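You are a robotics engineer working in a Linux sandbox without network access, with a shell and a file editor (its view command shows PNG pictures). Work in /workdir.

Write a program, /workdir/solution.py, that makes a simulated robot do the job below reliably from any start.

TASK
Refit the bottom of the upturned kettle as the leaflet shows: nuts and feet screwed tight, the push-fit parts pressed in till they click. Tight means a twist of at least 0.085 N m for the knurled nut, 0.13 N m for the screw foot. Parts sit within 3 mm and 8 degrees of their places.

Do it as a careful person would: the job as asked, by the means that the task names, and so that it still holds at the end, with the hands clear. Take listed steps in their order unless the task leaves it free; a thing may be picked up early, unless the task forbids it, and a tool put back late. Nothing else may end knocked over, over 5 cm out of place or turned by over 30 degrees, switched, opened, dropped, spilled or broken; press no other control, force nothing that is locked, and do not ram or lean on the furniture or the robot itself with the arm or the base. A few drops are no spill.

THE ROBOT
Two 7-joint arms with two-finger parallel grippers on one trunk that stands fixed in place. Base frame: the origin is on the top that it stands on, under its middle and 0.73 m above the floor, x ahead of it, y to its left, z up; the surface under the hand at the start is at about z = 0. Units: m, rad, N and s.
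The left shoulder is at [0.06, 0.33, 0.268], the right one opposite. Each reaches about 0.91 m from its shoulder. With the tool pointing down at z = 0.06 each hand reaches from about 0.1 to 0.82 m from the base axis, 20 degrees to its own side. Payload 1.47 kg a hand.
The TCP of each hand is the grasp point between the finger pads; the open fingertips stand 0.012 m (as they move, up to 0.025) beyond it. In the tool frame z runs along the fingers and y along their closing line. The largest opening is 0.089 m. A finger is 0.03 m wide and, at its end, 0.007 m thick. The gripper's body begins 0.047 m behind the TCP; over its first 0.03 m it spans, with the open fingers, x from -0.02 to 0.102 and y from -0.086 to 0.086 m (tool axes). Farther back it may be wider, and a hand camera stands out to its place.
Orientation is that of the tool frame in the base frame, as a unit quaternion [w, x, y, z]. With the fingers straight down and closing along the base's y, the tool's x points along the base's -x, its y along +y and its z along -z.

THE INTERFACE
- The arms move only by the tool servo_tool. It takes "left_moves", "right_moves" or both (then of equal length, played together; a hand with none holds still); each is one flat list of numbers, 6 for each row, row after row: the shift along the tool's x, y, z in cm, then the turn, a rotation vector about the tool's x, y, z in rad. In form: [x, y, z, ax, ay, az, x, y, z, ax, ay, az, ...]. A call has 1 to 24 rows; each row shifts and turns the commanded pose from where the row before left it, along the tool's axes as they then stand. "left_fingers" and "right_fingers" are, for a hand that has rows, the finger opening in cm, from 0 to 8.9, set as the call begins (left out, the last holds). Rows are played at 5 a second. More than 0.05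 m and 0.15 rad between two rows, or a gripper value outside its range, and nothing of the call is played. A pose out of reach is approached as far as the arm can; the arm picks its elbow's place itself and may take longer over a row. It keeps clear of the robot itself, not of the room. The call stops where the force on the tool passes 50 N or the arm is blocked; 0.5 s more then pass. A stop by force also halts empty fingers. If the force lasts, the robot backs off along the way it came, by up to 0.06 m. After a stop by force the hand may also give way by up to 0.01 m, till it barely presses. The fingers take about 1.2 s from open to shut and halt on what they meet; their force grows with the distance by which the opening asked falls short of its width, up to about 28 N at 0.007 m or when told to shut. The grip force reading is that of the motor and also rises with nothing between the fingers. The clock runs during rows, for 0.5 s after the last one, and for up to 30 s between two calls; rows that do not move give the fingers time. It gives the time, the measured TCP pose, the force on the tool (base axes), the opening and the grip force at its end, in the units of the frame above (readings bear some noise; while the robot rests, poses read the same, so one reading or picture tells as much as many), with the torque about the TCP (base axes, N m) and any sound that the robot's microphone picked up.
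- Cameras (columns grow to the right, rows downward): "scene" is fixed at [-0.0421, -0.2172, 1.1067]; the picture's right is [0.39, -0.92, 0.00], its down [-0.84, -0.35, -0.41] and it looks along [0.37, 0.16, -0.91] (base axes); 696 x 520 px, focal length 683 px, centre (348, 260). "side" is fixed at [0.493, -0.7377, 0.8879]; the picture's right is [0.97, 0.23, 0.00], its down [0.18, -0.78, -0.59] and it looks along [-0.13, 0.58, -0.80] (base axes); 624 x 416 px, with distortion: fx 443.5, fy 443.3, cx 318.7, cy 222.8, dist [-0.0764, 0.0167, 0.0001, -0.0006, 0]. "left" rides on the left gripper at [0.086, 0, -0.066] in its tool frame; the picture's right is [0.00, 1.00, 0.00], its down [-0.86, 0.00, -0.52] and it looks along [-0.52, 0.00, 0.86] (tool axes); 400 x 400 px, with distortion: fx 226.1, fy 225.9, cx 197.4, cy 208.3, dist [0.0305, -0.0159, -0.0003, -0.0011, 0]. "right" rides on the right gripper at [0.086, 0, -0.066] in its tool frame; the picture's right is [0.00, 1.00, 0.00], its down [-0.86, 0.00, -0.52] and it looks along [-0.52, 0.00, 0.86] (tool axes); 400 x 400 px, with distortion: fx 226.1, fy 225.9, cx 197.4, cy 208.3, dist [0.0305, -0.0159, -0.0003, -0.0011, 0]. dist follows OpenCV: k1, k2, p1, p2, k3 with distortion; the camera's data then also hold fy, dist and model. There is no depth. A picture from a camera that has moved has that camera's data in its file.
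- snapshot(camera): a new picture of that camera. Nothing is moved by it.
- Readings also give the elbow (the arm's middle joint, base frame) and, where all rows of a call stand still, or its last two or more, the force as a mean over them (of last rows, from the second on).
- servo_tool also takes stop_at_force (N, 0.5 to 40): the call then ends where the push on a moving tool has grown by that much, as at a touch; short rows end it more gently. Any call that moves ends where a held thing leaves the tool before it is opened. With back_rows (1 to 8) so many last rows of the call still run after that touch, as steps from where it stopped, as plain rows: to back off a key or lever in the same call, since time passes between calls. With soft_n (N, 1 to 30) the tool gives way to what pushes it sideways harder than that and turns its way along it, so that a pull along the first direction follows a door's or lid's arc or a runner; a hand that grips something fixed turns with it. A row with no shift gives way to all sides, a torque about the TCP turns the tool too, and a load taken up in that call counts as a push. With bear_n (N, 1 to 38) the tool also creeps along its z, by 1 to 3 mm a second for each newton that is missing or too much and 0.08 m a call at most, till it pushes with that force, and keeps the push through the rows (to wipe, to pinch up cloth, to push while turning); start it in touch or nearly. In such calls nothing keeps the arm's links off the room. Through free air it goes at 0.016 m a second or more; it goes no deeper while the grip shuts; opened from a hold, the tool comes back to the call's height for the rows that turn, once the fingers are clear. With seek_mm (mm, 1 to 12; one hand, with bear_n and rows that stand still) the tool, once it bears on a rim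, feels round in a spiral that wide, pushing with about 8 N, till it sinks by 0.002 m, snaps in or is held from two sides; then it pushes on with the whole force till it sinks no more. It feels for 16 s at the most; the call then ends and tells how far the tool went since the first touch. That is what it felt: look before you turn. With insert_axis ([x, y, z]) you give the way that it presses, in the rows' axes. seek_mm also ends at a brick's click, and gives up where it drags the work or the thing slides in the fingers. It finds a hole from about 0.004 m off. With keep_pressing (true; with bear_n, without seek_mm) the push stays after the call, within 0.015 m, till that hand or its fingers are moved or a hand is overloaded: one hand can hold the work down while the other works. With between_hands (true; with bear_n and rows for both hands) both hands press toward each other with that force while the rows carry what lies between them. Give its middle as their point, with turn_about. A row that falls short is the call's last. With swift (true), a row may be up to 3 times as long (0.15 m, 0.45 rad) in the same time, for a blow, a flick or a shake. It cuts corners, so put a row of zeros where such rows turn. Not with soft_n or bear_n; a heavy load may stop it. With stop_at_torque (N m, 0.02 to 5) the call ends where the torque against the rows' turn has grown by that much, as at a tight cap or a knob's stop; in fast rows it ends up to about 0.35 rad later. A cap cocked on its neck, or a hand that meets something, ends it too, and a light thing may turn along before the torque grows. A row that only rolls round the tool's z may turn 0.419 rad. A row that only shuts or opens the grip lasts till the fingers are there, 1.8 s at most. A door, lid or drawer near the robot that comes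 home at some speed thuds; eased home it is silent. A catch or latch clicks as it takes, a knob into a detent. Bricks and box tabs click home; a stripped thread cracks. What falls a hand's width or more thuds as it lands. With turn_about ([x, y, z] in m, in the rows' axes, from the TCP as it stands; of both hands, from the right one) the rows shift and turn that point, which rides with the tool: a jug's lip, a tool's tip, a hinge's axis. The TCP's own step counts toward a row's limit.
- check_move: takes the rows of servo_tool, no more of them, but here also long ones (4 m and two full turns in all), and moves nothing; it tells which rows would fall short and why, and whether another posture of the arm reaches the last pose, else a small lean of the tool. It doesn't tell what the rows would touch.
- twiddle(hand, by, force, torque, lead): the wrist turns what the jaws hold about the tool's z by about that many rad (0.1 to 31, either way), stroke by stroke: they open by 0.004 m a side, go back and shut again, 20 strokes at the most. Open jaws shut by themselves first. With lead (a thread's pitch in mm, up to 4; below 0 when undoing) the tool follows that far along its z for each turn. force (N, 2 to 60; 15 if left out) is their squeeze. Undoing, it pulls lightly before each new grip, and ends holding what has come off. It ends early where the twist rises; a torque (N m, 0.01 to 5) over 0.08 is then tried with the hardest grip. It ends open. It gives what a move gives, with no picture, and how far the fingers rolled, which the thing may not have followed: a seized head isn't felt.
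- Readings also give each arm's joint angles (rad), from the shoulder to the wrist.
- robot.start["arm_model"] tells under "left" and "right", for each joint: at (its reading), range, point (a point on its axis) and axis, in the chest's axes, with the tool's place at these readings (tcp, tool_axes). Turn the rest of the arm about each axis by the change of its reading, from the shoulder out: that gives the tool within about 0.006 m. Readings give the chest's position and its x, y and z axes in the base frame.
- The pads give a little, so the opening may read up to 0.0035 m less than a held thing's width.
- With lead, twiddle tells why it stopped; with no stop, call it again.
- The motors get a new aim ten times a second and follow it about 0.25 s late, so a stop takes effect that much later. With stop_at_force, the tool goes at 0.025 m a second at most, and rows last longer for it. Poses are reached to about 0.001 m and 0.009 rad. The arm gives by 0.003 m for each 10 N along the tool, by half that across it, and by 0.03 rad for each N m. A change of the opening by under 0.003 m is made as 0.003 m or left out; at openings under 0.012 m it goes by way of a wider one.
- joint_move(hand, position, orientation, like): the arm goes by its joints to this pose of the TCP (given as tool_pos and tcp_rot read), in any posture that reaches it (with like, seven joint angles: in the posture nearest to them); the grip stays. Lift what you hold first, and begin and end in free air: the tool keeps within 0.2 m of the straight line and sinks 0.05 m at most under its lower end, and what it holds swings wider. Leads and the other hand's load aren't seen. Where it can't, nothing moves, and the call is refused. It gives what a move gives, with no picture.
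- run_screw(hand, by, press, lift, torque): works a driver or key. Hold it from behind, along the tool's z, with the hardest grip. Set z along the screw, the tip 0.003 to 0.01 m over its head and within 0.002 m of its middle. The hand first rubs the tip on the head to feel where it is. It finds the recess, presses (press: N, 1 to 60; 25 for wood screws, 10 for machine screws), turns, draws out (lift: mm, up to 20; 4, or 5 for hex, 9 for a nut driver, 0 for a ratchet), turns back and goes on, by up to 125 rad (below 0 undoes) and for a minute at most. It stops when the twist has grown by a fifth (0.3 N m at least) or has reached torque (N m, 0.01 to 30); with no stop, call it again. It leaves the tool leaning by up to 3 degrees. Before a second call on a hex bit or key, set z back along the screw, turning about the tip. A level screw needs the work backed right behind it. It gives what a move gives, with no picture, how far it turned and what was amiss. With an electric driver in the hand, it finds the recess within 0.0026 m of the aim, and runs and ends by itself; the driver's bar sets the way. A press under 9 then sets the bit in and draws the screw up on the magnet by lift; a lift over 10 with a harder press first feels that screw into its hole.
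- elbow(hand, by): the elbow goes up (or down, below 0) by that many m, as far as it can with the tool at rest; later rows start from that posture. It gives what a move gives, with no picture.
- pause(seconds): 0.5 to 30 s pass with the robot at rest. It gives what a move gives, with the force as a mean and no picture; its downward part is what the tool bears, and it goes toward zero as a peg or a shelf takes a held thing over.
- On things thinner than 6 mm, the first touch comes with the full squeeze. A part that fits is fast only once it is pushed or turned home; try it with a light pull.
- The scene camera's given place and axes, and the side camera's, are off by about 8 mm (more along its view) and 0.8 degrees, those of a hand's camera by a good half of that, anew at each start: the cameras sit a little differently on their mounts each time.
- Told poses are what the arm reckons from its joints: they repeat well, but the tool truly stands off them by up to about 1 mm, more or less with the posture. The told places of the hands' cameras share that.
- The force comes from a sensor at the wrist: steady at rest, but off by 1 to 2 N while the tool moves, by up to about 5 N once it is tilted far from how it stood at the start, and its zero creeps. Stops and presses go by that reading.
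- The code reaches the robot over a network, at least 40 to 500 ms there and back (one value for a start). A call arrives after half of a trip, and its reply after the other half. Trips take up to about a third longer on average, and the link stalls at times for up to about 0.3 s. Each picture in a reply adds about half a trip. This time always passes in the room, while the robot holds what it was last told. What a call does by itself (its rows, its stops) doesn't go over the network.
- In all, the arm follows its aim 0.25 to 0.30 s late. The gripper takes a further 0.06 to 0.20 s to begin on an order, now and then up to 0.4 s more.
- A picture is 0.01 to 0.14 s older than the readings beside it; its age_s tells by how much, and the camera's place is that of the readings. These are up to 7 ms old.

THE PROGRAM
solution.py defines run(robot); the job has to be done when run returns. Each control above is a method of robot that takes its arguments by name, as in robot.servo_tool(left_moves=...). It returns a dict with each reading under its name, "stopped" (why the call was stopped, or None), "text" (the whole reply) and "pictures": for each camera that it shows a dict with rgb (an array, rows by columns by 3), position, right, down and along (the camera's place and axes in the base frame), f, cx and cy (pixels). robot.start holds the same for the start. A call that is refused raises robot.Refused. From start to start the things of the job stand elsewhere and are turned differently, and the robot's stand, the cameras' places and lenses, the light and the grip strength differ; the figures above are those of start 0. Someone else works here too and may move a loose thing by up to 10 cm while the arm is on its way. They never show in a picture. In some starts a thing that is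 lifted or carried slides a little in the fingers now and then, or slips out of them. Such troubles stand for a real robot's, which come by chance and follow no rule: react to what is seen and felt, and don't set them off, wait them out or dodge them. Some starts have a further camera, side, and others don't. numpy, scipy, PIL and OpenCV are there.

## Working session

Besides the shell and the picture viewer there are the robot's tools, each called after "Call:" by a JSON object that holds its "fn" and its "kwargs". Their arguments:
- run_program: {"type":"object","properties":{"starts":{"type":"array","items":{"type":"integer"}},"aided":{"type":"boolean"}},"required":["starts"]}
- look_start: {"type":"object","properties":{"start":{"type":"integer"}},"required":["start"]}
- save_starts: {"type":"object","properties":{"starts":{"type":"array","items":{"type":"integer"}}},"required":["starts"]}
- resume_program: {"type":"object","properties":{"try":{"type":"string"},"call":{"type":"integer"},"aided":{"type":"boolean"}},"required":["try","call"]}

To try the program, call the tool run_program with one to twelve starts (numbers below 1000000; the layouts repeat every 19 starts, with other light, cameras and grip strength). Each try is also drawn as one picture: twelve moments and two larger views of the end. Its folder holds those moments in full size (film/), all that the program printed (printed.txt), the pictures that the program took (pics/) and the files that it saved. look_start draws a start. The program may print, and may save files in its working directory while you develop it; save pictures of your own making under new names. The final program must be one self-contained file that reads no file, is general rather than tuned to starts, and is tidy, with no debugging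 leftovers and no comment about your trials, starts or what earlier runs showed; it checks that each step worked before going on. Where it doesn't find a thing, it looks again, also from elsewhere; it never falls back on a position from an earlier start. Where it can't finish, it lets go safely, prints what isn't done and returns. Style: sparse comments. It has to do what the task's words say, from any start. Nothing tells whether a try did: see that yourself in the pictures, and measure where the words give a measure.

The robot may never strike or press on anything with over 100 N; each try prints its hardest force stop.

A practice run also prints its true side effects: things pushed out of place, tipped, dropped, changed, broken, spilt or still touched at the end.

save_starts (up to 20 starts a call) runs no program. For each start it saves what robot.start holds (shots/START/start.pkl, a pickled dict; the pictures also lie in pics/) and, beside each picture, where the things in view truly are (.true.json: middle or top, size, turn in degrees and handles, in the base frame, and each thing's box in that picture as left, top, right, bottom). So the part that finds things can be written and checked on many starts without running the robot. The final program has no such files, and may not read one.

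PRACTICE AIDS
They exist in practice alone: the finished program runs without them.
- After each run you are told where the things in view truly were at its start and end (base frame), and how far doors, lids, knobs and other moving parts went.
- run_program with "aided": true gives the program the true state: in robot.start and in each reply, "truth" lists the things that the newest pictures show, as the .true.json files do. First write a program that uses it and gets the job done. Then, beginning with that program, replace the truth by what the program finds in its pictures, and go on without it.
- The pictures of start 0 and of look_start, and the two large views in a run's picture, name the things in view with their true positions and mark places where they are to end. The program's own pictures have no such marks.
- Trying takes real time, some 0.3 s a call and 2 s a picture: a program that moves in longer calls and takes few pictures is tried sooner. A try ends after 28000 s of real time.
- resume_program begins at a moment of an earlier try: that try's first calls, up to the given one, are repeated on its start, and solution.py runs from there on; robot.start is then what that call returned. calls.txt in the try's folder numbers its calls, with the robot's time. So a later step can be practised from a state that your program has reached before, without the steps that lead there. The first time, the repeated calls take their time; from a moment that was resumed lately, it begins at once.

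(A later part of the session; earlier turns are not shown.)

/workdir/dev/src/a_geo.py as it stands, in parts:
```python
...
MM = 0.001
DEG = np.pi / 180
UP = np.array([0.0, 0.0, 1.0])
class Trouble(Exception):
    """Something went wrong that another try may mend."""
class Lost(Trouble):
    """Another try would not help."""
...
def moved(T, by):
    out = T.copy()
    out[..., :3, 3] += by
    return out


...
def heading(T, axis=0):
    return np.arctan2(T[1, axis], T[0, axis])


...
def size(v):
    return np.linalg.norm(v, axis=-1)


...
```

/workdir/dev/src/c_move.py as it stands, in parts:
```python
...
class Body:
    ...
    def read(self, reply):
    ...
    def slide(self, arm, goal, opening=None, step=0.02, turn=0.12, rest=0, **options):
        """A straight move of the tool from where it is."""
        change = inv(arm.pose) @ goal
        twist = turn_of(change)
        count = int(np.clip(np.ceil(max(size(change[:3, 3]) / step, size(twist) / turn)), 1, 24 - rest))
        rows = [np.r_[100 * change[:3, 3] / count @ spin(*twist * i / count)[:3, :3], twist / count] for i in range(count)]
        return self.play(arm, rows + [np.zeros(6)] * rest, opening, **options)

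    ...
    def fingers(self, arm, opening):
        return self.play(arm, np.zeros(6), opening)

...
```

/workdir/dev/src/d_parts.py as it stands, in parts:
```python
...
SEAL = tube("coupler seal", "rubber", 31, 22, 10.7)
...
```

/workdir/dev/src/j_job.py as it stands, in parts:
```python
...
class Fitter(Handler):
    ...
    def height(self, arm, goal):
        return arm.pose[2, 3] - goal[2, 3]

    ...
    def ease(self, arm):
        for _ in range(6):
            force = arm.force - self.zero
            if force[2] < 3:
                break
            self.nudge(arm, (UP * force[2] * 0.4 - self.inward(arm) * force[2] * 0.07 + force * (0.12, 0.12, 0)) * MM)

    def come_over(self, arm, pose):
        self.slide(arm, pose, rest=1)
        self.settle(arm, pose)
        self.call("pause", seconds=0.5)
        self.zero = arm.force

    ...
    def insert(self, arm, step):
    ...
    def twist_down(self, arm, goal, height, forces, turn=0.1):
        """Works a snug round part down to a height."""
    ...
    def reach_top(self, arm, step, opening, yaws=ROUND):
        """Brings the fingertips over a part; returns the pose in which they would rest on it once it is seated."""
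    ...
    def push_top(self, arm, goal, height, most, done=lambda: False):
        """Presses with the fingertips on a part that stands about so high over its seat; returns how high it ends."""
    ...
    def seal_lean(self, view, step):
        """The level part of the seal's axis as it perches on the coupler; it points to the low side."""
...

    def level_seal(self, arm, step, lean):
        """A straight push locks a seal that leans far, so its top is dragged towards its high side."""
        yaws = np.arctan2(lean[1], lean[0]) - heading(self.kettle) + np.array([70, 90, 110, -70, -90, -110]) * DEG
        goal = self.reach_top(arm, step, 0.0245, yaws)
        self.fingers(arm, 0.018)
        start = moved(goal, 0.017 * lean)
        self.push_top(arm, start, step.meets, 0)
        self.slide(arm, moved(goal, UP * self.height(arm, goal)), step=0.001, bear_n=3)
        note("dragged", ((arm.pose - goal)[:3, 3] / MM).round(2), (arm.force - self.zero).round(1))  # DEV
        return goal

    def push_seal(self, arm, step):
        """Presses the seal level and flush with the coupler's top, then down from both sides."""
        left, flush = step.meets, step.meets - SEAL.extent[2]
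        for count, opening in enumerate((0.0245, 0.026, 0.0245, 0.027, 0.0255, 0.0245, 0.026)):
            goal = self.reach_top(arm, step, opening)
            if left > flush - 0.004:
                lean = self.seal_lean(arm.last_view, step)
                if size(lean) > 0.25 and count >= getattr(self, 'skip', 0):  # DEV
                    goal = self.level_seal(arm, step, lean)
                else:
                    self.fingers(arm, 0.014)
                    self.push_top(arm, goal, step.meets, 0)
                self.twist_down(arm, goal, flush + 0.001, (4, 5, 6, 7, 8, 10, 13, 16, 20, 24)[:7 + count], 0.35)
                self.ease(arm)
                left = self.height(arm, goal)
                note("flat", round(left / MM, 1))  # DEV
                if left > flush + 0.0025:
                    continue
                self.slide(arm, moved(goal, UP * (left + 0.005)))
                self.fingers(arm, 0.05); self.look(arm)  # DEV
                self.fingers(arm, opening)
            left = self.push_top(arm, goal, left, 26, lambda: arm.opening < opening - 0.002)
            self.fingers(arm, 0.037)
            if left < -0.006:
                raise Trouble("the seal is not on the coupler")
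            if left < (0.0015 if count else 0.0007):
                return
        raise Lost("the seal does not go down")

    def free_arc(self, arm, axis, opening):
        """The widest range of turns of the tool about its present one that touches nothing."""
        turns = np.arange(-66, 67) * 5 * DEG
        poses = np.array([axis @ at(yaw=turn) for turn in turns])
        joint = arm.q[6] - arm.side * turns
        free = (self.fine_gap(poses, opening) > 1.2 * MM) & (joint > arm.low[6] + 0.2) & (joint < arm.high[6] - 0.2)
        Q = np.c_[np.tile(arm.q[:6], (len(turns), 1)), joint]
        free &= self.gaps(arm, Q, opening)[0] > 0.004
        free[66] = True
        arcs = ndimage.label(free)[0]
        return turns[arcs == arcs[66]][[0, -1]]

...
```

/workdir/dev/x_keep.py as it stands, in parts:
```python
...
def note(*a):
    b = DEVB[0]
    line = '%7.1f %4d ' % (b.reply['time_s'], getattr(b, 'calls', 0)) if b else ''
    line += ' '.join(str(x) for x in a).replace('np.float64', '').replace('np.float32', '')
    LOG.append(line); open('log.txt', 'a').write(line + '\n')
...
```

```bash
cd /workdir && cat dev/src/d_parts.py dev/src/c_move.py
```

```text
# ---------------------------------------------------------------- the things of the job

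def ring_of_posts(d, z0, z1, cut=0):
    return [disc(d, z0, z1, 61 * np.cos(a), 61 * np.sin(a), cut) for a in np.radians([60, 180, 300])]


KETTLE_TOP = 0.1547
LEAFLET_LEAN = spin(y=29 * DEG)
LEAFLET = shape(slab(0.6, 430, 0, 305))

# The kettle's frame lies in the middle of its plate, x towards the handle.
KETTLE = shape(
    disc(143.5, -12, -1.7), disc(132, -1.7, 0),
    slab(15.4, 11.6, 0, 5, -30, 15, 3), slab(11, 7, 0, 5.1, -30, 15, 1, cut=1),
    slab(15.4, 11.6, 0, 5, -30, -15, 3), slab(11, 7, 0, 5.1, -30, -15, 1, cut=1),
    slab(21.2, 15.6, 0, 6, 56, 0, 3), slab(17.5, 11.2, 0, 6.1, 56, 0, 1, cut=1),
    disc(13.5, 0, 6, 31, 21), disc(9.2, 0, 6.1, 31, 21, cut=1), disc(21.8, 0, 2.8), disc(18.5, 0, 2.9, cut=1),
    disc(5.2, 0, 12.7, 31, -21), disc(4, 0, 23.5, 0, 35), disc(4, 0, 23.5, 0, -35),
    *ring_of_posts(10, 0, 31.5), *ring_of_posts(4.8, 31.5, 43.2))
KETTLE_BULK = shape(disc(144, -155, -12), slab(48, 24, -140, 0, x=88),
                    slab(204, 168, -155, -143, x=17), slab(45, 70, -155, -75, x=95))
KETTLE_HULL = np.vstack([KETTLE_BULK, shape(disc(147, -12, 45), slab(36, 24, 0, 30, x=84))])
UPRIGHT, FLIPPED, ON_FACE, ON_BACK, ON_END = np.eye(4), spin(x=np.pi), spin(x=np.pi / 2), spin(x=-np.pi / 2), spin(y=np.pi / 2)
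ROUND = np.arange(24) * 15 * DEG


class Kind:
    """A sort of part.

    rests: the ways it can lie, each with the turn (degrees) that repeats its look; trim: prisms of another paint;
    pinches: prisms to hold it by, each with the axes that the fingers may close along (r: any radius).
    """

    def __init__(self, name, paint, prisms, rests, pinches, trim=None):
        self.name, self.paint, self.body = name, paint, shape(*prisms)
        self.paints = [(trim or {}).get(i, paint) for i in range(len(prisms))]
        self.pinches = [(shape(prism), axes) for prism, axes in pinches]
        low, high = bounds(self.body)
        self.middle, self.extent = (low + high) / 2, high - low
        if max(self.extent) < 0.027:
            self.pinches.append((shape(slab(8, 6, 0, high[2] / MM)), "z"))
        self.rests = [(self.resting(turn), period * DEG) for turn, period in rests]
        self.period = self.rests[0][1]

    def resting(self, turn):
        body, down = self.body[self.body[:, 7] == 0], -turn[2, :3]
        lowest = (body[:, :2] @ down[:2] + (body[:, 2:4] - body[:, 4:5]) @ np.abs(down[:2]) + body[:, 4] * size(down[:2])
                  + (body[:, 5:7] * down[2]).max(1)).max()
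        return at(z=lowest - down @ self.middle) @ turn @ at(*-self.middle)


def tube(name, paint, outer, inner, height):
    return Kind(name, paint, [disc(outer, 0, height), disc(inner, -1, height + 1, cut=1)],
                [(UPRIGHT, 0), (ON_FACE, 180)], [(disc(outer, 0, height), "r")])


def link(paint):
    return Kind(paint + " link", paint, [slab(10, 6, 0, 8, r=1), slab(14, 12, 8, 23, r=1)],
                [(UPRIGHT, 180), (ON_FACE, 360), (ON_END, 360), (FLIPPED, 180)], [(slab(14, 12, 8, 23), "xy")], {0: "brass"})


ANY_WAY = [(UPRIGHT, 0), (ON_FACE, 360), (FLIPPED, 0)]
SPACER = tube("ceramic spacer", "white", 12, 4.6, 14)
PIPE = tube("steam pipe", "green", 12, 7, 26)
NUT = tube("knurled nut", "brass", 14, 4.7, 10.6)
SEAL = tube("coupler seal", "rubber", 31, 22, 10.7)
BLUE_LINK, RED_LINK = link("blue"), link("red")
CUT_OUT = Kind("thermal cut-out", "brown", [disc(17, 0, 3), disc(17.6, 3, 13)], ANY_WAY, [(disc(17.6, 3, 13), "r")], {0: "brass"})
PILOT = Kind("pilot light", "amber", [disc(8, 0, 8), disc(12, 8, 22.5)], ANY_WAY[:2], [(disc(12, 8, 22), "r")], {0: "brass"})
CONTROL = Kind("kettle control", "dark", [slab(28, 86, 0, 3.7, r=7.3), disc(21.8, 3.7, 29), disc(16.4, 29, 29.1),
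                                          disc(4.6, -1, 4, 0, 35, cut=1), disc(4.6, -1, 4, 0, -35, cut=1)],
               [(UPRIGHT, 180), (ON_END, 360), (FLIPPED, 180)], [(disc(21.8, 8, 29), "r")], {2: "brass"})
SWITCH_ARM = Kind("switch arm", "white", [slab(51, 10, 10, 19, -10.5), slab(21, 10, 0, 19, 25.5), slab(16, 9, 0, 10, -8), slab(6, 6, 19, 25, 26)],
                  [(UPRIGHT, 360), (ON_FACE, 360), (ON_BACK, 360), (FLIPPED, 360)], [(slab(16, 10, 0, 19, -8), "yz"), (slab(72, 10, 10, 19), "x")])
COVER = Kind("bottom cover", None, [disc(146.6, 0, 35), slab(40, 20, 35, 35.1, -12, 38), disc(35.6, 35, 44), disc(24, 20, 45, cut=1),
                                    disc(10, 30, 36, 33, -28, cut=1), *ring_of_posts(5.6, 30, 36, cut=1)],
             [(UPRIGHT, 360)], [(disc(35.6, 35, 44), "r")])
FOOT = Kind("screw foot", "beige", [disc(18.6, 0, 12), disc(16.8, 12, 14.6), disc(5.4, -1, 9, cut=1)], ANY_WAY, [(disc(18.6, 0, 12), "r")])
PADDLE = Kind("switch paddle", "red", [disc(20, 0, 8), slab(19.6, 19.6, 8, 11.7, r=1.5), slab(7, 7, -1, 7, cut=1)],
              [(UPRIGHT, 90), (ON_FACE, 360), (FLIPPED, 90)], [(slab(20, 20, 0, 11.7), "xy")])
VENT = Kind("vent cap", "white", [disc(9, 0, 5), disc(16, 5, 13.5)], ANY_WAY, [(disc(16, 5, 13.5), "r")])
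HOLDER = Kind("holder", "wood", [slab(160, 40, 0, 9.5, r=1), *[slab(17, 14, 9.5, 16, x, 0, 3) for x in (-55, 0, 55)]], [(UPRIGHT, 180)], [])
SNUG = (PIPE, PILOT, VENT)
TUBES = (SPACER, PIPE, NUT, SEAL)
KINDS = [SPACER, CUT_OUT, BLUE_LINK, RED_LINK, PIPE, PILOT, CONTROL, NUT, SEAL, SWITCH_ARM, FOOT, PADDLE, VENT, HOLDER]


class Step:
    """Where a part goes on the kettle, and how (all in mm).

    tip: where the fingertips hold it, over its underside; meets: how far over its seat it meets what guides it;
    sinks: how far over its seat it stops by itself; finish: what has to be done from there.
    """

    def __init__(self, kind, seat, tip, meets, sinks, finish, pitch=0, twist=0):
        self.kind, self.seat, self.finish = kind, at(*np.multiply(seat, MM)), finish
        self.tip, self.meets, self.sinks, self.pitch, self.twist = tip * MM, meets * MM, sinks * MM, pitch * MM, twist


STEPS = [
    *[Step(SPACER, (0, y, 0), 7.5, 23.5, 0, "lay") for y in (35, -35)],
    Step(CUT_OUT, (0, 0, 0), 5, 2.8, 0, "lay"),
    Step(BLUE_LINK, (-30, 15, 0), 11, 5, 1.3, "click"),
    Step(RED_LINK, (-30, -15, 0), 11, 5, 1.3, "click"),
    Step(PIPE, (31, -21, 0), 15, 12.7, 0, "work_on"),
    Step(PILOT, (31, 21, 0), 12, 6, 1.3, "click"),
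    Step(CONTROL, (0, 0, 14), 16, 9.5, 0, "lay"),
    *[Step(NUT, (0, y, 17.7), 3, 6, 4, "screw", pitch=0.7, twist=0.14) for y in (35, -35)],
    Step(SEAL, (0, 0, 17.7), 4, 25.3, 25.3, "slip_over"),
    Step(SWITCH_ARM, (64, 0, 0), 9, 6, 1.3, "click"),
    Step(COVER, (0, 0, 0), 37, 14, 0, "lay"),
    *[Step(FOOT, (x, y, 35), 3, 8.2, 4.6, "screw", pitch=0.8, twist=0.21) for x, y in ((-61, 0), (30.5, 52.8), (30.5, -52.8))],
    Step(PADDLE, (90, 0, 18.3), 3, 6.7, 1.3, "click"),
    Step(VENT, (33, -28, 31.1), 7, 3.9, 1.3, "click")]


# ---------------------------------------------------------------- moving

TABLE = (at(), shape(slab(4000, 4000, -100, 0)))
CAMERA_STAND = [
    (at(), shape(disc(104, 0, 48), disc(70, 0, 80), slab(170, 60, 72, 108, x=-2))),
    (frame((-0.005, 0, 0.09), (0, -17 * DEG, 0)), shape(slab(60, 50, 0, 900)))]
TRAVEL_GAP = 14 * MM


class Body:
    """The two arms, and what they have to keep clear of."""

    def __init__(self, robot):
        self.robot = robot
        self.arms = [Arm(name, robot.start) for name in ("left", "right")]
        self.room = list(CAMERA_STAND)
        self.random = np.random.default_rng(1)
        self.clicks = self.knocks = 0
        self.read(robot.start)

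    def read(self, reply):
        self.reply = reply
        self.clicks += "snap" in str(reply.get("heard"))
        for arm in self.arms:
            w, x, y, z = reply[arm.name + "_tcp_rot"]
            arm.pose = at(*reply[arm.name + "_tool_pos"])
            arm.pose[:3, :3] = Rotation.from_quat([x, y, z, w]).as_matrix()
            arm.q = np.array(reply[arm.name + "_joint angles"])
            arm.opening = float(np.clip(reply[arm.name + "_gripper_width"], 0, 0.0889))
            arm.force = np.array(reply[arm.name + "_ft_force"])
            arm.torque = np.array(reply[arm.name + "_torque"])

    def call(self, control, **arguments):
        self.read(getattr(self.robot, control)(**arguments))
        called(self, control, arguments)  # DEV
        return self.reply

    def other(self, arm):
        return self.arms[arm is self.arms[0]]

    def solids(self):
        return [TABLE]

    def hand_gap(self, arm, poses, opening):
        balls = np.vstack([finger_balls(opening, fine=False), palm_balls(opening), arm.load])
        return clearance(self.room + self.solids(), carry(poses, balls[:, :3]), balls[:, 3])

    def gaps(self, arm, Q, opening=None, now=False):
        """Clearance of the links and of the hand with its load; the other arm is as now, or parked."""
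        opening = arm.opening if opening is None else opening
        chain = arm.chain(Q)
        links = arm.link_centres(chain)
        balls = np.vstack([finger_balls(opening, fine=False), palm_balls(opening), arm.load[::4]])
        tools = chain[:, 7] @ arm.rest
        hand = carry(tools, balls[:, :3])
        wary = arm.radii + (0.012 + 0.008 * self.knocks) * np.isin(LINKS[:, 0], (3, 4, 5))
        link_gap = np.minimum(clearance(self.room, links[:, 5:], wary[5:]), clearance(self.solids(), links[:, 5:], arm.radii[5:]))

        other = self.other(arm)
        chain = other.chain(np.array([other.q if now or other.parking is None else other.parking]))
        theirs = np.vstack([other.link_centres(chain)[0], carry(chain[0, 7] @ other.rest, [(0, 0, -0.09), (0, 0, -0.03)])])
        their_radii = np.r_[other.radii, 0.115, 0.09]
        mine = np.concatenate([links, hand], 1)
        radii = np.r_[arm.radii, balls[:, 3]]
        across = size(mine[:, 5:, None] - theirs) - radii[5:, None] - their_radii
        own = size(mine[:, 18:, None] - mine[:, None, :8]) - radii[18:, None] - radii[:8]
        wrist = size(hand[:, :, None] - links[:, None, 14:20]) - balls[:, 3, None] - arm.radii[14:20]
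        link_gap = np.minimum(link_gap, np.minimum(across.min((1, 2)) - 0.005, own.min((1, 2)) + 0.005))
        return np.minimum(link_gap, wrist.min((1, 2)) + 0.02), self.hand_gap(arm, tools, opening)

    def postures(self, arm, goals, opening=None, follow=None):
        """For each tool pose the best posture and its cost; follow holds poses to go on to from there."""
        seeds = [arm.seeds(T) for T in goals]
        owner = np.repeat(np.arange(len(goals)), [len(s) for s in seeds])
        Q, good = arm.solve(np.array(goals)[owner], np.vstack(seeds))
        Q, owner = Q[good], owner[good]
        best, costs = np.zeros((len(goals), 7)), np.full(len(goals), np.inf)
        if not len(Q):
            return best, costs
        cost = self.strain(arm, Q, opening)
        for poses in follow or []:
            onward, good = arm.solve(np.array(poses)[owner], Q, 5)
            good &= np.abs(onward - Q).max(1) < 0.7
            cost = np.where(good, np.maximum(cost, self.strain(arm, onward, opening)), np.inf)
        cost = cost + 0.12 * size((Q - arm.q) * (1, 1, 1, 1, 1, 1, 0.5))
        for i in np.argsort(-cost):
            best[owner[i]], costs[owner[i]] = Q[i], cost[i]
        return best, costs

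    def strain(self, arm, Q, opening):
        gap = self.gaps(arm, Q, opening)[0]
        cost = (0.15 * Q[:, 2] ** 2 + 0.12 * Q[:, 4] ** 2 + 3 * np.maximum(np.abs(Q[:, 4]) - 2, 0) + 60 * np.maximum(0.05 - gap, 0)
                + 8 * np.maximum(0.35 - arm.slack(Q), 0) + 3 * np.maximum(0.8 - Q[:, 3], 0)
                + 4 * np.maximum(0.35 - np.abs(Q[:, 5]), 0) + 2.5 * np.maximum(np.abs(Q[:, 0] + Q[:, 2] - 0.25) - 1, 0))
        return np.where(gap > 0.016, cost, np.inf)

    def route(self, arm, goal, wide=0):
        """Postures to pass on the way to a goal posture: the shortest way through a small road map."""
        ends = np.array([arm.q, goal])
        poses, seeds = [], []
        for q, T in zip(ends, arm.tool(ends)):
            aside = self.random.normal(0, 0.02, (4, 3))
            for step in [UP * rise for rise in (0.04, 0.1, 0.18, 0.27)] + [*(aside + UP * 0.06), -0.04 * T[:3, 2], -0.1 * T[:3, 2]]:
                poses.append(moved(T, step))
                seeds.append(q)
        for share in np.linspace(0, 1, 36):
            q = arm.q + (goal - arm.q) * share + self.random.normal(0, 0.25, 7)
            inward = self.random.uniform(-0.2, 1.3) if self.random.random() < 0.5 else q[0] + q[2]
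            bearing, reach = -arm.side * inward, self.random.uniform(0.26, 0.5)
            place = arm.base + (reach * np.cos(bearing), reach * np.sin(bearing), self.random.uniform(0.28, 0.42))
            poses.append(at(*place) @ DOWN)
            seeds.append((inward - q[2], -0.3, q[2], 2.2, 0, 1.2, 0))
        Q, good = arm.solve(np.array(poses), seeds)
        Q[-36:, 6] = np.linspace(arm.q[6], goal[6], 36)
        Q = Q[good]
        wrists = Q[self.random.integers(len(Q), size=wide)]
        wrists[:, 4:] = arm.q[4:] + (goal - arm.q)[4:] * self.random.random((wide, 3))
        Q = np.vstack([Q, wrists])
        nodes = np.vstack([ends, Q[np.minimum(*self.gaps(arm, Q, now=True)) > TRAVEL_GAP]])
        length = np.abs(nodes[:, None] - nodes).max(-1) + 0.3 * size(nodes[:, None] - nodes) + 0.7
        checked = set()
        while True:
            total, before = csgraph.dijkstra(length, indices=0, return_predecessors=True)
            if not np.isfinite(total[1]):
                return nodes[:0]
            way = [1]
            while way[0]:
                way.insert(0, before[way[0]])
            for leg in zip(way, way[1:]):
                if leg not in checked and not self.passable(arm, *nodes[list(leg)]):
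                    length[leg] = np.inf
                    break
                checked.add(leg)
            else:
                return nodes[way[1:]]

    def passable(self, arm, q0, q1):
        share = np.linspace(0, 1, int(np.abs((q1 - q0) * (1, 1, 1, 1, 0.6, 0.6, 0.3)).max() / 0.035) + 4)[:, None]
        Q = q0 + (q1 - q0) * share
        path = arm.tool(Q)[:, :3, 3]
        lower = min(path[[0, -1], 2])
        if size(path - path[0] - (path[-1] - path[0]) * share).max() > 0.15 or path[:, 2].min() < lower - np.clip(lower - 0.15, 0.006, 0.035):
            return False
        gap = np.minimum(*self.gaps(arm, Q, now=True))
        from_ends = np.minimum(gap[0] + 0.15 * size(path - path[0]), gap[-1] + 0.15 * size(path - path[-1]))
        return bool((gap > np.minimum(TRAVEL_GAP + 0.006, from_ends - 0.003)).all())

    def travel(self, arm, goal, posture=None):
        if posture is None:
            (posture,), (cost,) = self.postures(arm, [goal])
            if not np.isfinite(cost):
                raise Trouble("out of reach of the %s arm" % arm.name)
        for wide in 0, 0, 30, 60, 90, 120:
            way = self.route(arm, posture, wide)
            for q, T in zip(way, [*arm.tool(way)[:-1], goal]):
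                if not self.swing(arm, q, T) or np.abs(arm.q - q).max() > 0.2:
                    break
            if apart(arm.pose, goal) < 0.005 and size(turn_of(inv(arm.pose) @ goal)) < 0.05:
                return
        raise Trouble("no free way for the %s arm" % arm.name)

    def swing(self, arm, q, pose, halvings=2):
        x, y, z, w = Rotation.from_matrix(pose[:3, :3]).as_quat().tolist()
        try:
            reply = self.call("joint_move", hand=arm.name, position=pose[:3, 3].tolist(), orientation=[w, x, y, z], like=q.tolist())
        except self.robot.Refused:
            middle = (arm.q + q) / 2
            return halvings and self.swing(arm, middle, arm.tool(middle[None])[0], halvings - 1) and self.swing(arm, q, pose, halvings - 1)
        if reply["stopped"]:
            self.knocks += 2 if "force" in reply["stopped"] else "blocked" in reply["stopped"]
            raise (Lost if self.knocks > 3 else Trouble)(reply["stopped"])
        return True

    def slide(self, arm, goal, opening=None, step=0.02, turn=0.12, rest=0, **options):
        """A straight move of the tool from where it is."""
        change = inv(arm.pose) @ goal
        twist = turn_of(change)
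        count = int(np.clip(np.ceil(max(size(change[:3, 3]) / step, size(twist) / turn)), 1, 24 - rest))
        rows = [np.r_[100 * change[:3, 3] / count @ spin(*twist * i / count)[:3, :3], twist / count] for i in range(count)]
        return self.play(arm, rows + [np.zeros(6)] * rest, opening, **options)

    def play(self, arm, rows, opening=None, **options):
        options[arm.name + "_moves"] = np.ravel(rows).astype(float).tolist()
        if opening is not None:
            options[arm.name + "_fingers"] = float(np.clip(100 * opening, 0, 8.9))
        return self.call("servo_tool", **options)

    def nudge(self, arm, by):
        return self.play(arm, np.r_[100 * by @ arm.pose[:3, :3], 0, 0, 0])

    def fingers(self, arm, opening):
        return self.play(arm, np.zeros(6), opening)

    def settle(self, arm, goal):
        for _ in range(3):
            if apart(arm.pose, goal) < 0.45 * MM and size(turn_of(inv(arm.pose) @ goal)) < 0.012:
                break
            self.slide(arm, goal, rest=1)

    def plan_parking(self):
        Q = np.array([(inward, -0.45, 0, 1.35, 0, 2.2, 0) for inward in (0, 0.15, 0.3, 0.5)])
        for arm in self.arms:
            arm.parking = Q[np.argmax(np.minimum(np.minimum(*self.gaps(arm, Q)), 0.04))]

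    def park(self, arm):
        if np.abs(arm.q - arm.parking)[:6].max() > 0.2:
            q = np.r_[arm.parking[:6], np.clip(arm.q[6], -1.5, 1.5)]
            self.travel(arm, arm.tool(q[None])[0], q)
```

```bash
cd /workdir && ls /tmp/*.py /tmp/*.sh 2>/dev/null | head -50; ls dev/tools; cat dev/res.py; cat dev/x_keep.py; ls runs | tail -30
```

```text
/tmp/c1.py
/tmp/c2.py
/tmp/c3.py
/tmp/cl.sh
/tmp/d.py
/tmp/d1.py
/tmp/d2.py
/tmp/d3.py
/tmp/dc.py
/tmp/dd.py
/tmp/e.py
/tmp/h1.py
/tmp/h2.py
/tmp/h3.py
/tmp/ins.sh
/tmp/lg.sh
/tmp/m1.py
/tmp/p1.py
/tmp/p2.py
/tmp/p3.py
/tmp/q1.py
/tmp/r1.py
/tmp/r2.py
/tmp/r3.py
/tmp/r4.py
/tmp/s1.py
/tmp/s2.py
/tmp/sl.py
/tmp/t.py
/tmp/t2.py
/tmp/tt.py
/tmp/z1.py
/tmp/z2.py
/tmp/z3.py
/tmp/z4.py
c1.py
c2.py
c3.py
cl.sh
d.py
d1.py
d2.py
d3.py
dc.py
dd.py
e.py
h1.py
h2.py
h3.py
ins.sh
lg.sh
m1.py
p1.py
p2.py
p3.py
q1.py
r1.py
r2.py
r3.py
r4.py
s1.py
s2.py
seeks.py
sl.py
t.py
t2.py
tt.py
z1.py
z2.py
z3.py
z4.py
"""res.py RUN n 'body of work(self)' : builds solution.py to resume from picture n of a run."""
import sys,pickle,base64,zlib,glob,re
run,n,body=sys.argv[1],int(sys.argv[2]),sys.argv[3]
p=pickle.load(open(f'/workdir/runs/{run}/v{n:03d}.pkl','rb'))
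blob=base64.b64encode(zlib.compress(pickle.dumps((p['scene'],p['hand'],p['state'],pickle.load(open(f'/workdir/runs/{run}/model.pkl','rb')))))).decode()
src=''.join(open(f).read() for f in sorted(glob.glob('/workdir/dev/src/*.py')))+open('/workdir/dev/x_keep.py').read()
src+=f'''
import base64
SC, HAND, STATE, MODEL = pickle.loads(zlib.decompress(base64.b64decode("{blob}")))
KN = {{k.name: k for k in KINDS + [COVER]}}
_run = run
def run(robot):
    class R:
        Refused = robot.Refused
        start = {{**STATE, **robot.start, 'arm_model': MODEL}}
        def __getattr__(self, name): return getattr(robot, name)
    _run(R())
def work(self):
    b, sc = self, SC
    b.kettle, b.leaflet, b.walls, b.room, b.bare = sc['kettle'], sc['leaflet'], sc['walls'], sc['room'], sc['bare']
    b.fitted = STEPS[:sc['fitted']]; b.loose = [Thing(KN[k], T, t) for k, T, t in sc['loose']]
    for a, q in zip(b.arms, sc['parking']): a.lens = sc['lens'][a.name]; a.parking = q
    arm = b.arms[HAND == 'right']; step = STEPS[min(sc['fitted'], 17)]
    if sc['held']: t = Thing(KN[sc['held'][0]], sc['held'][1], 1); t.width = sc['held'][2]; arm.hold(t)
    self.look(self.other(arm)); self.look(arm)
'''+''.join('    '+l+'\n' for l in body.split('\n'))+'Fitter.work = work\n'
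open('/workdir/solution.py','w').write(src);compile(src,'s','exec')
print([l for l in open(f'/workdir/runs/{run}/log.txt') if f'[v{n:03d}' in l])


import pickle, time, zlib
T0 = time.time(); DEVB = [None]; LOG = []
def note(*a):
    b = DEVB[0]
    line = '%7.1f %4d ' % (b.reply['time_s'], getattr(b, 'calls', 0)) if b else ''
    line += ' '.join(str(x) for x in a).replace('np.float64', '').replace('np.float32', '')
    LOG.append(line); open('log.txt', 'a').write(line + '\n')
def watch(b): DEVB[0] = b; pickle.dump(b.robot.start['arm_model'], open('model.pkl', 'wb'))
def called(b, control, a):
    b.calls = getattr(b, 'calls', 0) + 1
    r = b.reply; h = a.get('hand') or ('left' if 'left_moves' in a else 'right' if 'right_moves' in a else getattr(b, 'lasthand', 'left')); b.lasthand = h
    arm = b.arms[h == 'right']
    open('calls_dev.txt', 'a').write('%7.1f %4d %s %s p %s w %.1f g %.1f F %s M %s %s | %s | %s\n' % (r['time_s'], b.calls, control[:5], h[0], (arm.pose[:3, 3] * 1000).round(1), r[h + '_gripper_width'] * 1000, r[h + '_gripper_force'], arm.force, arm.torque,
        {k: (len(v) // 6 if k.endswith('moves') else round(v, 2)) for k, v in a.items() if k not in ('hand', 'position', 'orientation', 'like')}, r['stopped'], r.get('heard')))
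    if r.get('heard') and 'snap' not in str(r['heard']): note('HEARD', r['heard'])
    if r['stopped'] and 'stop_at_force' not in a and 'stop_at_torque' not in a: note('STOPPED', r['stopped'], arm.q.round(3).tolist(), np.round(a.get('like', 0), 3).tolist())
def keep(b, arm, reply, tag=''):
    b.n = getattr(b, 'n', 0) + 1; b.calls = getattr(b, 'calls', 0) + 1
    d = dict(reply['pictures'][arm.name]); d['state'] = {k: v for k, v in b.reply.items() if k not in ('pictures', 'text', 'truth')}
    d['truth'] = reply.get('truth'); d['hand'] = arm.name; d['lens'] = arm.lens
    d['scene'] = dict(kettle=b.kettle, leaflet=b.leaflet, walls=b.walls, room=b.room, lens={a.name: a.lens for a in b.arms}, fitted=len(b.fitted), parking=[a.parking for a in b.arms],
                      loose=[(t.kind.name, t.pose, t.trust) for t in b.loose], bare=b.bare, held=arm.held and (arm.held.kind.name, arm.held.pose, arm.held.width))
    pickle.dump(d, open('v%03d.pkl' % b.n, 'wb'))
    note('[v%03d %s real %.0f cpu %.0f]' % (b.n, arm.name, time.time() - T0, time.process_time()))
def report(b):
    print('sim %.0f real %.0f cpu %.0f' % (b.reply['time_s'], time.time() - T0, time.process_time()), 'seeks', sum('SEEK' in l for l in LOG))
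    for l in [l for l in LOG if 'TROUBLE' in l or 'HEARD' in l][:4]: print(l[:90])
039_start46
039_start55
039_start62
039_start63
039_start67
039_start69
039_start73
040_start76
040_start78
040_start79
040_start80
040_start81
040_start83
040_start84
040_start85
040_start87
040_start89
040_start92
040_start93
041_start100
041_start101
041_start104
041_start105
041_start107
041_start109
041_start110
041_start96
042_start101
043_start101
044_start101
```

```bash
cd /workdir && head -60 runs/044_start101/log.txt | cut -c1-150; echo; sed -n 1,60p runs/044_start101/calls_dev.txt | cut -c1-190
```

```text
 1705.9    2 [v001 left real 1 cpu 0]
 1707.5    4 [v002 right real 2 cpu 0]
 1712.1    9 [v003 right real 5 cpu 1]
 1712.1    9 kettle [456.83 -70.17] -91.07 0.67
 1712.1    9 seal lean 22 0.76
 1721.3   15 top [ 1.57  0.27 22.24]
 1721.3   15 top pressed 22.24 [ 1.1  0.4 -0.2] 14.4
 1722.3   16 work 4 [ 0.67 -0.23 22.54] [1.9 0.9 2.1]
 1724.4   17 work 5 [ 1.27 -0.53 21.74] [2.5 0.8 3.5]
 1726.0   18 work 6 [ 1.27 -0.13 21.64] [ 1.  -0.2  4.9]
 1728.4   20 work 7 [ 1.07  0.87 20.24] [1.4 1.7 5.4]
 1730.0   21 work 8 [ 1.47  1.47 19.94] [1.  1.9 6.4]
 1732.5   23 work 10 [ 1.37  1.07 19.84] [1.2 0.3 8.1]
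 1735.0   25 work 13 [ 1.67  1.07 19.54] [-0.8 -1.  12.1]
 1739.4   29 flat 18.8
 1740.3   30 STOPPED stopped in row 1 (right hand): the held thing left the tool; the commanded pose is now the measured one [0.433, 0.017, 0.148, 1.9
 1744.4   34 [v004 right real 54 cpu 2]
 1744.4   34 kettle [455.38 -71.59] -89.79 0.66
 1744.4   34 seal lean 32 0.63
 1752.5   39 [v005 right real 60 cpu 3]
 1752.5   39 kettle [455.4  -71.85] -89.77 0.69
 1758.6   43 top [ 0.49  0.45 26.94]
 1758.6   43 top pressed 26.94 [-0.3 -0.2  0.6] 17.6
 1761.1   44 dragged [ 0.3  -0.15 25.44] [-0.3  0.1  0. ]
 1765.9   49 work 4 [ 0.5   0.05 19.94] [0.  0.1 2.8]
 1767.5   50 work 5 [-0.3   0.45 19.94] [0.3 1.7 3.4]
 1769.1   51 work 6 [ 0.5  -0.15 18.94] [0.3 0.  4.7]
 1771.6   53 work 7 [ 1.3   0.65 17.94] [1.  0.8 5.4]
 1774.1   55 work 8 [ 1.5  -0.25 17.54] [ 1.8 -1.2  6.8]
 1778.2   57 flat 14.4
 1782.7   61 [v006 right real 110 cpu 3]
 1789.6   66 top [ 0.4  -0.05 17.04]
 1795.8   71 STOPPED stopped in row 1 (right hand): the held thing left the tool; the commanded pose is now the measured one [0.384, 0.023, 0.194, 2.0
 1801.8   76 top pressed 11.24 [-3.7 -2.5 25. ] 27.5
 1804.0   78 STOPPED stopped in row 1 (right hand): the held thing left the tool; the commanded pose is now the measured one [0.384, 0.019, 0.195, 2.0
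 1810.5   84 [v007 right real 153 cpu 3]
 1810.5   84 kettle [456.74 -70.06] -90.88 0.69
 1810.5   84 seal lean 32 0.78
 1816.8   89 [v008 right real 158 cpu 4]
 1816.8   89 kettle [456.64 -70.17] -90.67 0.67
 1826.5   96 top [-0.75 -0.05 25.44]
 1826.5   96 top pressed 25.44 [-0.5  0.2  0.5] 18.4
 1829.3   97 dragged [ 0.36  0.37 23.74] [-2.   0.2  1. ]
 1831.2   99 work 4 [ 0.36  0.47 22.94] [-1.   0.2  3.1]
 1832.7  100 work 5 [ 0.66  0.57 22.54] [-0.5 -0.1  3.5]
 1835.2  102 work 6 [ 0.76  0.57 21.44] [ 0.2 -0.5  4.7]
 1838.7  105 work 7 [ 0.26  0.47 19.54] [0.4 1.  5.1]
 1842.7  108 work 8 [ 0.06 -0.23 16.54] [-0.6 -0.8  7.2]
 1845.2  110 work 10 [-0.64 -0.13 15.94] [-0.9  0.5  8.8]
 1849.3  113 flat 15.9
 1853.0  117 [v009 right real 218 cpu 5]
 1862.1  124 top [ 0.56  0.07 19.74]
 1869.3  131 top pressed 14.74 [-2.9 -2.2 24.2] 26.9
 1872.8  134 STOPPED stopped in row 1 (right hand): the held thing left the tool; the commanded pose is now the measured one [0.36, 0.014, 0.223, 2.03
 1879.5  140 [v010 right real 271 cpu 5]
 1879.5  140 kettle [456.22 -69.89] -91.12 0.64
 1879.5  140 seal lean 26 0.79
 1890.4  145 [v011 right real 279 cpu 6]
 1890.4  145 kettle [456.24 -69.65] -91.25 0.69
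 1897.4  150 top [ 0.67  0.23 25.94]

 1705.9    1 pause l p [286.4 330.3 585. ] w 43.2 g 0.1 F [0.4 0.  0. ] M [ 0.    0.06 -0.01] {'seconds': 0.5} | None | None
 1707.5    3 pause l p [286.4 330.3 585. ] w 43.2 g 0.1 F [0.4 0.1 0. ] M [-0.02  0.06 -0.01] {'seconds': 0.5} | None | None
 1708.8    5 servo r p [455.8 -70.  241.6] w 24.0 g 0.0 F [-0.6  0.7  1.8] M [-0.15 -0.08 -0.02] {'right_moves': 1} | None | None
 1709.8    6 servo r p [455.8 -70.  241.9] w 24.0 g 0.0 F [-0.5  0.7  1.7] M [-0.14 -0.09 -0.03] {'right_moves': 1, 'right_fingers': 2.45} | None | None
 1710.9    7 joint r p [456.2 -70.  258.2] w 24.0 g 0.0 F [-0.4  0.7  1.7] M [-0.16 -0.07 -0.02] {} | None | None
 1712.1    8 pause r p [455.8 -70.1 257.8] w 24.0 g 0.0 F [-0.5  0.6  1.6] M [-0.14 -0.09 -0.02] {'seconds': 0.5} | None | None
 1714.8   10 servo r p [455.8 -70.1 257.8] w 14.1 g 0.0 F [-0.5  0.7  1.6] M [-0.15 -0.08 -0.03] {'right_moves': 1, 'right_fingers': 1.4} | None | None
 1716.0   11 servo r p [457.2 -70.2 238. ] w 14.1 g 0.1 F [-0.7  0.7  1.6] M [-0.14 -0.1  -0.01] {'right_moves': 2} | None | None
 1717.2   12 servo r p [456.1 -70.  239. ] w 14.1 g 0.1 F [-0.6  0.5  1.6] M [-0.12 -0.1  -0.02] {'right_moves': 2} | None | None
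 1718.4   13 servo r p [457.  -70.1 238.2] w 14.1 g 0.0 F [-0.6  0.6  1.4] M [-0.13 -0.08 -0.02] {'right_moves': 2} | None | None
 1719.6   14 pause r p [457.1 -70.2 238.2] w 14.1 g 0.1 F [-0.7  0.7  1.5] M [-0.15 -0.1  -0.02] {'seconds': 0.5} | None | None
 1721.3   15 servo r p [458.4 -69.9 230.2] w 14.4 g 0.5 F [0.4 1.1 1.3] M [-0.15 -0.14 -0.01] {'stop_at_force': 3, 'right_moves': 12} | stopped in row 5 (right hand): the force on the tool c
 1722.3   16 servo r p [457.5 -70.4 230.5] w 14.4 g 0.8 F [1.2 1.6 3.6] M [-0.14 -0.17 -0.01] {'right_moves': 1} | None | None
 1724.4   17 servo r p [458.1 -70.7 229.7] w 13.1 g 1.6 F [1.8 1.5 5. ] M [-0.17 -0.16 -0.02] {'right_moves': 4} | None | None
 1726.0   18 servo r p [458.1 -70.3 229.6] w 12.8 g 0.6 F [0.3 0.5 6.4] M [-0.19 -0.09 -0.01] {'right_moves': 4} | None | None
 1727.5   19 servo r p [457.5 -69.4 228.5] w 12.8 g 1.2 F [1.1 2.4 4.5] M [-0.11 -0.15  0.  ] {'right_moves': 4} | None | None
 1728.4   20 servo r p [457.9 -69.3 228.2] w 13.1 g 0.7 F [0.7 2.4 6.9] M [-0.13 -0.15 -0.02] {'right_moves': 1} | None | None
 1730.0   21 servo r p [458.3 -68.7 227.9] w 12.8 g 0.3 F [0.3 2.6 7.9] M [-0.15 -0.18 -0.01] {'right_moves': 4} | None | None
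 1731.5   22 servo r p [458.4 -69.1 227.9] w 13.1 g 0.5 F [0.6 2.8 9.5] M [-0.18 -0.12 -0.02] {'right_moves': 4} | None | None
 1732.5   23 servo r p [458.2 -69.1 227.8] w 13.1 g 0.9 F [0.5 1.  9.6] M [-0.17 -0.16 -0.02] {'right_moves': 1} | None | None
 1734.0   24 servo r p [458.5 -69.1 227.6] w 13.6 g 2.3 F [-0.4  1.6 11.5] M [-0.24 -0.1  -0.02] {'right_moves': 4} | None | None
 1735.0   25 servo r p [458.5 -69.1 227.5] w 13.6 g 0.6 F [-1.5 -0.3 13.6] M [-0.27 -0.1  -0.04] {'right_moves': 1} | None | None
 1736.5   26 servo r p [458.6 -67.4 226.6] w 14.1 g 2.9 F [ 0.9  5.2 11.9] M [-0.09 -0.12  0.05] {'right_moves': 4} | None | None
 1737.5   27 servo r p [458.4 -67.4 226.7] w 14.1 g 2.4 F [1.  3.4 6.7] M [-0.11 -0.14  0.  ] {'right_moves': 1} | None | None
 1738.4   28 servo r p [457.9 -67.7 226.8] w 14.1 g 3.9 F [0.8 3.  4.6] M [-0.13 -0.12  0.  ] {'right_moves': 1} | None | None
 1739.4   29 servo r p [458.6 -67.7 226.8] w 14.1 g 3.0 F [-0.2  2.7  2.5] M [-0.13 -0.1   0.01] {'right_moves': 1} | None | None
 1740.3   30 servo r p [458.6 -68.7 241.9] w 12.8 g 0.1 F [-0.4  0.8  1.2] M [-0.17 -0.07 -0.02] {'right_moves': 1} | stopped in row 1 (right hand): the held thing left the tool; the command
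 1741.5   31 servo r p [458.7 -68.7 241.9] w 25.6 g 0.0 F [-0.5  0.9  1.3] M [-0.17 -0.08 -0.02] {'right_moves': 1, 'right_fingers': 2.6} | None | None
 1743.1   32 joint r p [456.9 -70.7 258.1] w 25.6 g 0.1 F [-0.5  0.8  1. ] M [-0.17 -0.07 -0.02] {} | None | None
 1744.4   33 pause r p [456.9 -70.4 258.2] w 25.6 g 0.0 F [-0.4  0.7  1. ] M [-0.16 -0.07 -0.02] {'seconds': 0.5} | None | None
 1746.6   35 servo r p [456.4 -70.8 241.2] w 25.6 g 0.2 F [-0.8  0.9  1.1] M [-0.18 -0.12 -0.02] {'right_moves': 1} | None | None
 1747.6   36 servo r p [456.7 -70.7 241.7] w 25.6 g 0.1 F [-0.6  0.9  1.4] M [-0.17 -0.1  -0.02] {'right_moves': 1, 'right_fingers': 2.45} | None | None
 1751.3   37 joint r p [455.3 -72.  258. ] w 25.6 g 0.0 F [-0.6  0.8  1.3] M [-0.16 -0.1  -0.03] {} | None | None
 1752.5   38 pause r p [455.3 -72.  258. ] w 25.6 g 0.0 F [-0.6  0.9  1.3] M [-0.17 -0.1  -0.03] {'seconds': 0.5} | None | None
 1754.4   40 servo r p [455.2 -72.  257.9] w 17.6 g 0.0 F [-0.6  0.7  1.3] M [-0.16 -0.1  -0.03] {'right_moves': 1, 'right_fingers': 1.8} | None | None
 1755.8   41 servo r p [446.4 -70.3 238.1] w 17.6 g 0.0 F [-0.4  0.7  1.4] M [-0.14 -0.06 -0.02] {'right_moves': 3} | None | None
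 1757.1   42 pause r p [446.5 -70.4 238.1] w 17.6 g 0.1 F [-0.3  0.7  1.4] M [-0.15 -0.05 -0.02] {'seconds': 0.5} | None | None
 1758.6   43 servo r p [447.  -70.2 234.9] w 17.6 g 0.0 F [-0.6  0.5  2. ] M [-0.14 -0.07 -0.02] {'stop_at_force': 3, 'right_moves': 12} | stopped in row 4 (right hand): the force on the too
 1761.1   44 servo r p [455.7 -72.  233.4] w 17.6 g 0.0 F [-0.6  0.8  1.4] M [-0.17 -0.09 -0.01] {'bear_n': 3, 'right_moves': 9} | None | None
 1762.1   45 servo r p [455.7 -71.8 232.4] w 17.6 g 0.1 F [-0.6  0.7  1.3] M [-0.16 -0.1  -0.02] {'right_moves': 1} | None | None
 1763.0   46 servo r p [454.7 -72.3 230.4] w 17.6 g 0.0 F [-0.5  0.8  1.4] M [-0.16 -0.07 -0.02] {'right_moves': 1} | None | None
 1764.0   47 servo r p [455.5 -72.  228.9] w 17.6 g 0.0 F [-0.6  0.7  1.8] M [-0.15 -0.11 -0.01] {'right_moves': 1} | None | None
 1765.0   48 servo r p [455.6 -71.9 228.5] w 17.6 g 0.2 F [-0.4  0.9  2.9] M [-0.14 -0.12 -0.02] {'right_moves': 1} | None | None
 1765.9   49 servo r p [455.9 -71.8 227.9] w 17.6 g 0.6 F [-0.3  0.8  4.2] M [-0.12 -0.15 -0.02] {'right_moves': 1} | None | None
 1767.5   50 servo r p [455.1 -71.4 227.9] w 17.9 g 0.0 F [0.  2.4 4.8] M [-0.06 -0.15 -0.01] {'right_moves': 4} | None | None
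 1769.1   51 servo r p [455.9 -72.  226.9] w 17.6 g 0.5 F [0.  0.7 6.1] M [-0.15 -0.14 -0.02] {'right_moves': 4} | None | None
 1770.7   52 servo r p [456.  -71.3 226.6] w 17.9 g 0.7 F [0.5 2.8 5.4] M [-0.08 -0.16  0.  ] {'right_moves': 4} | None | None
 1771.6   53 servo r p [456.7 -71.2 225.9] w 17.9 g 1.3 F [0.7 1.5 6.8] M [-0.09 -0.18  0.  ] {'right_moves': 1} | None | None
 1773.1   54 servo r p [457.  -72.1 225.6] w 18.4 g 1.8 F [ 2.1 -0.3  6.7] M [-0.24 -0.11  0.03] {'right_moves': 4} | None | None
 1774.1   55 servo r p [456.9 -72.1 225.5] w 18.4 g 1.3 F [ 1.5 -0.5  8.2] M [-0.25 -0.1   0.  ] {'right_moves': 1} | None | None
 1776.6   56 servo r p [455.6 -72.5 221.6] w 27.5 g 0.9 F [-1.4 -0.2  6.1] M [-0.14 -0.05 -0.01] {'right_moves': 4} | None | None
 1778.2   57 servo r p [455.6 -72.2 222.4] w 22.7 g 16.5 F [0.2 1.3 2.3] M [-0.16  0.06 -0.04] {'right_moves': 1} | None | None
 1779.1   58 servo r p [454.7 -72.1 223.7] w 22.1 g 14.5 F [-1.4  0.3 -3.8] M [-0.17  0.12 -0.08] {'right_moves': 1} | None | None
 1781.5   59 servo r p [455.8 -71.6 223.8] w 49.9 g 0.0 F [-0.5  0.7  1.3] M [-0.15 -0.08 -0.02] {'right_moves': 1, 'right_fingers': 5.0} | None | None
 1782.7   60 pause r p [455.8 -71.6 223.8] w 49.9 g 0.1 F [-0.4  0.6  1.3] M [-0.14 -0.06 -0.03] {'seconds': 0.5} | None | None
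 1784.6   62 servo r p [456.3 -71.6 224. ] w 26.4 g 0.9 F [1.2 1.1 1.7] M [-0.13 -0.13 -0.02] {'right_moves': 1, 'right_fingers': 2.6} | None | None
 1785.8   63 servo r p [454.5 -71.6 230.5] w 25.9 g 0.1 F [-0.5  0.7  1.2] M [-0.15 -0.08 -0.03] {'right_moves': 2} | None | None
 1786.9   64 servo r p [455.7 -71.8 227.4] w 25.9 g 0.0 F [-0.4  0.7  1.3] M [-0.14 -0.06 -0.02] {'right_moves': 2} | None | None
 1788.1   65 pause r p [455.7 -71.8 227.5] w 25.9 g 0.1 F [-0.6  0.5  1.3] M [-0.11 -0.09 -0.01] {'seconds': 0.5} | None | None
 1789.6   66 servo r p [455.8 -71.9 225. ] w 26.4 g 0.7 F [1.  0.4 0.9] M [-0.14 -0.12 -0.02] {'stop_at_force': 3, 'right_moves': 8} | stopped in row 4 (right hand): the force on the tool ch
```

```bash
cd /workdir && cat /tmp/z4.py | head -30; python3 /tmp/z4.py 044_start101 "[3,4,5,6,7,8,9,10]" 0,0,42 70 4 300
```

```text
import sys;sys.path.insert(0,'/workdir/dev')
from lab import *
# z4.py run "[n..]" "x,y,z(mm, kettle frame)" mm cols px : crop of so many mm round a point of the kettle
run,ns,p,mm,cols,px=sys.argv[1],eval(sys.argv[2]),np.array(eval(sys.argv[3]))*MM,float(sys.argv[4]),int(sys.argv[5]),int(sys.argv[6])
ims=[]
for n in ns:
    r=run
    if isinstance(n,tuple): r,n=n
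    b,v=replay(r,n);P=carry(b.kettle,p);c=v.project(P);w=mm*MM/size(P-v.pose[:3,3])*v.focus[0];k=px/w
    im=cv2.warpAffine(np.uint8(v.rgb[:,:,::-1]),np.float32([[k,0,px/2-k*c[0]],[0,k,px/2-k*c[1]]]),(px,px),flags=cv2.INTER_CUBIC)
    cv2.putText(im,f"{n} y{heading(v.tool)/DEG:.0f}",(4,14),0,.5,(0,255,0),1);ims.append(im)
mont(ims,cols,px,gamma=.6)
```

View /tmp/a.png

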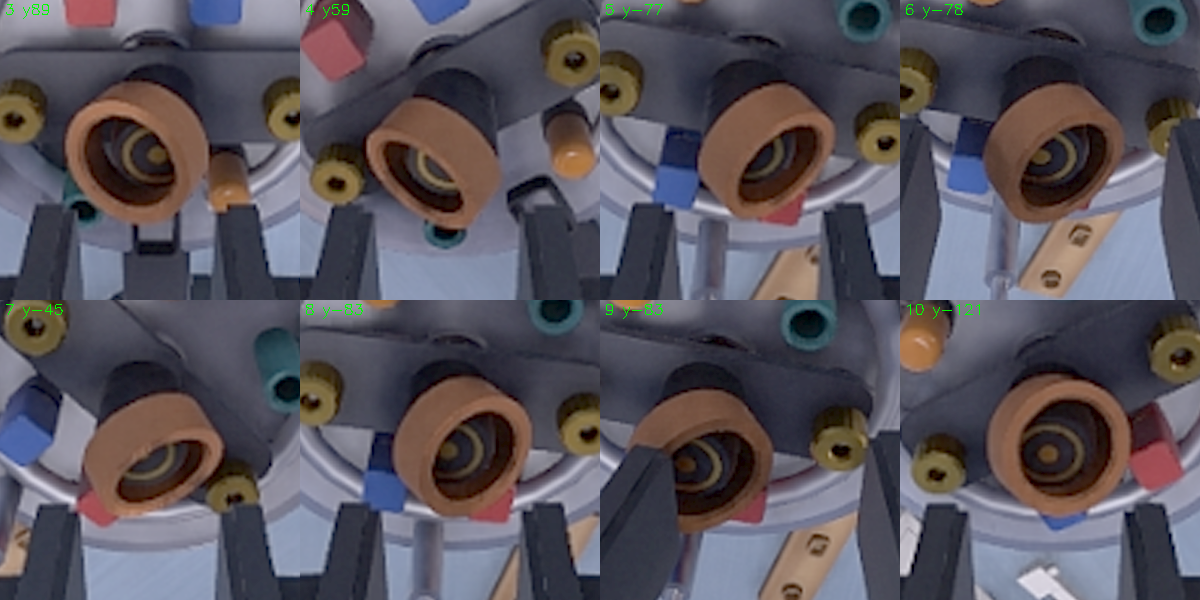

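```bash
cd /workdir && python3 - <<'E'
import sys; sys.path.insert(0,'dev'); from ed import sub
s=open('dev/src/j_job.py').read()
a=s.index('    def level_seal'); b=s.index('    def free_arc')
new='''    def level_seal(self, arm, step, lean):
        """A straight push locks a seal that leans far, so its top is dragged towards its high side."""
        yaws = np.arctan2(lean[1], lean[0]) - heading(self.kettle) + np.array([0, 180, 20, -20, 160, -160]) * DEG
        goal, low = self.reach_top(arm, step, 0, yaws), lean / size(lean)
        self.come_over(arm, moved(goal, 0.003 * low + UP * (step.meets + 0.005)))
        for aside in 0.003, -0.006:
            self.slide(arm, moved(goal, aside * low + UP * (step.meets - 0.003)), step=0.0015, stop_at_force=7)
            note("dragged", ((arm.pose - goal)[:3, 3] / MM).round(2), (arm.force - self.zero).round(1))  # DEV

    def push_seal(self, arm, step):
        """Presses the seal level and flush with the coupler's top, then down from both sides."""
        left, flush = step.meets, step.meets - SEAL.extent[2]
        for count, opening in enumerate((0.0245, 0.026, 0.0245, 0.027, 0.0255, 0.0245, 0.026)):
            goal = self.reach_top(arm, step, opening)
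            if left > flush - 0.004:
                for _ in range(2):
                    lean = self.seal_lean(arm.last_view, step)
                    if count < getattr(self, 'skip', 0): break  # DEV
                    if size(lean) < 0.29:
                        break
                    self.level_seal(arm, step, lean)
                    goal = self.reach_top(arm, step, opening)
                self.fingers(arm, 0.014)
                self.push_top(arm, goal, step.meets, 0)
                self.twist_down(arm, goal, flush + 0.001, (4, 5, 6, 7, 8, 10, 13, 16, 20, 24)[:7 + count], 0.35)
                self.ease(arm)
                left = self.height(arm, goal)
                note("flat", round(left / MM, 1))  # DEV
                if left > flush + 0.0025:
                    continue
                self.slide(arm, moved(goal, UP * (left + 0.005)))
                self.fingers(arm, opening)
            left = self.push_top(arm, goal, left, 26, lambda: arm.opening < opening - 0.002)
            self.fingers(arm, 0.037)
            if left < -0.006:
                raise Trouble("the seal is not on the coupler")
            if left < (0.0015 if count else 0.0007):
                return
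        raise Lost("the seal does not go down")

'''
open('dev/src/j_job.py','w').write(s[:a]+new+s[b:])
E
python3 dev/res.py 041_start101 134 'self.skip=1
self.push_seal(arm, step)
self.look(arm)'
```

```text
[' 1704.4 1052 [v134 right real 1700 cpu 190]\n']
```

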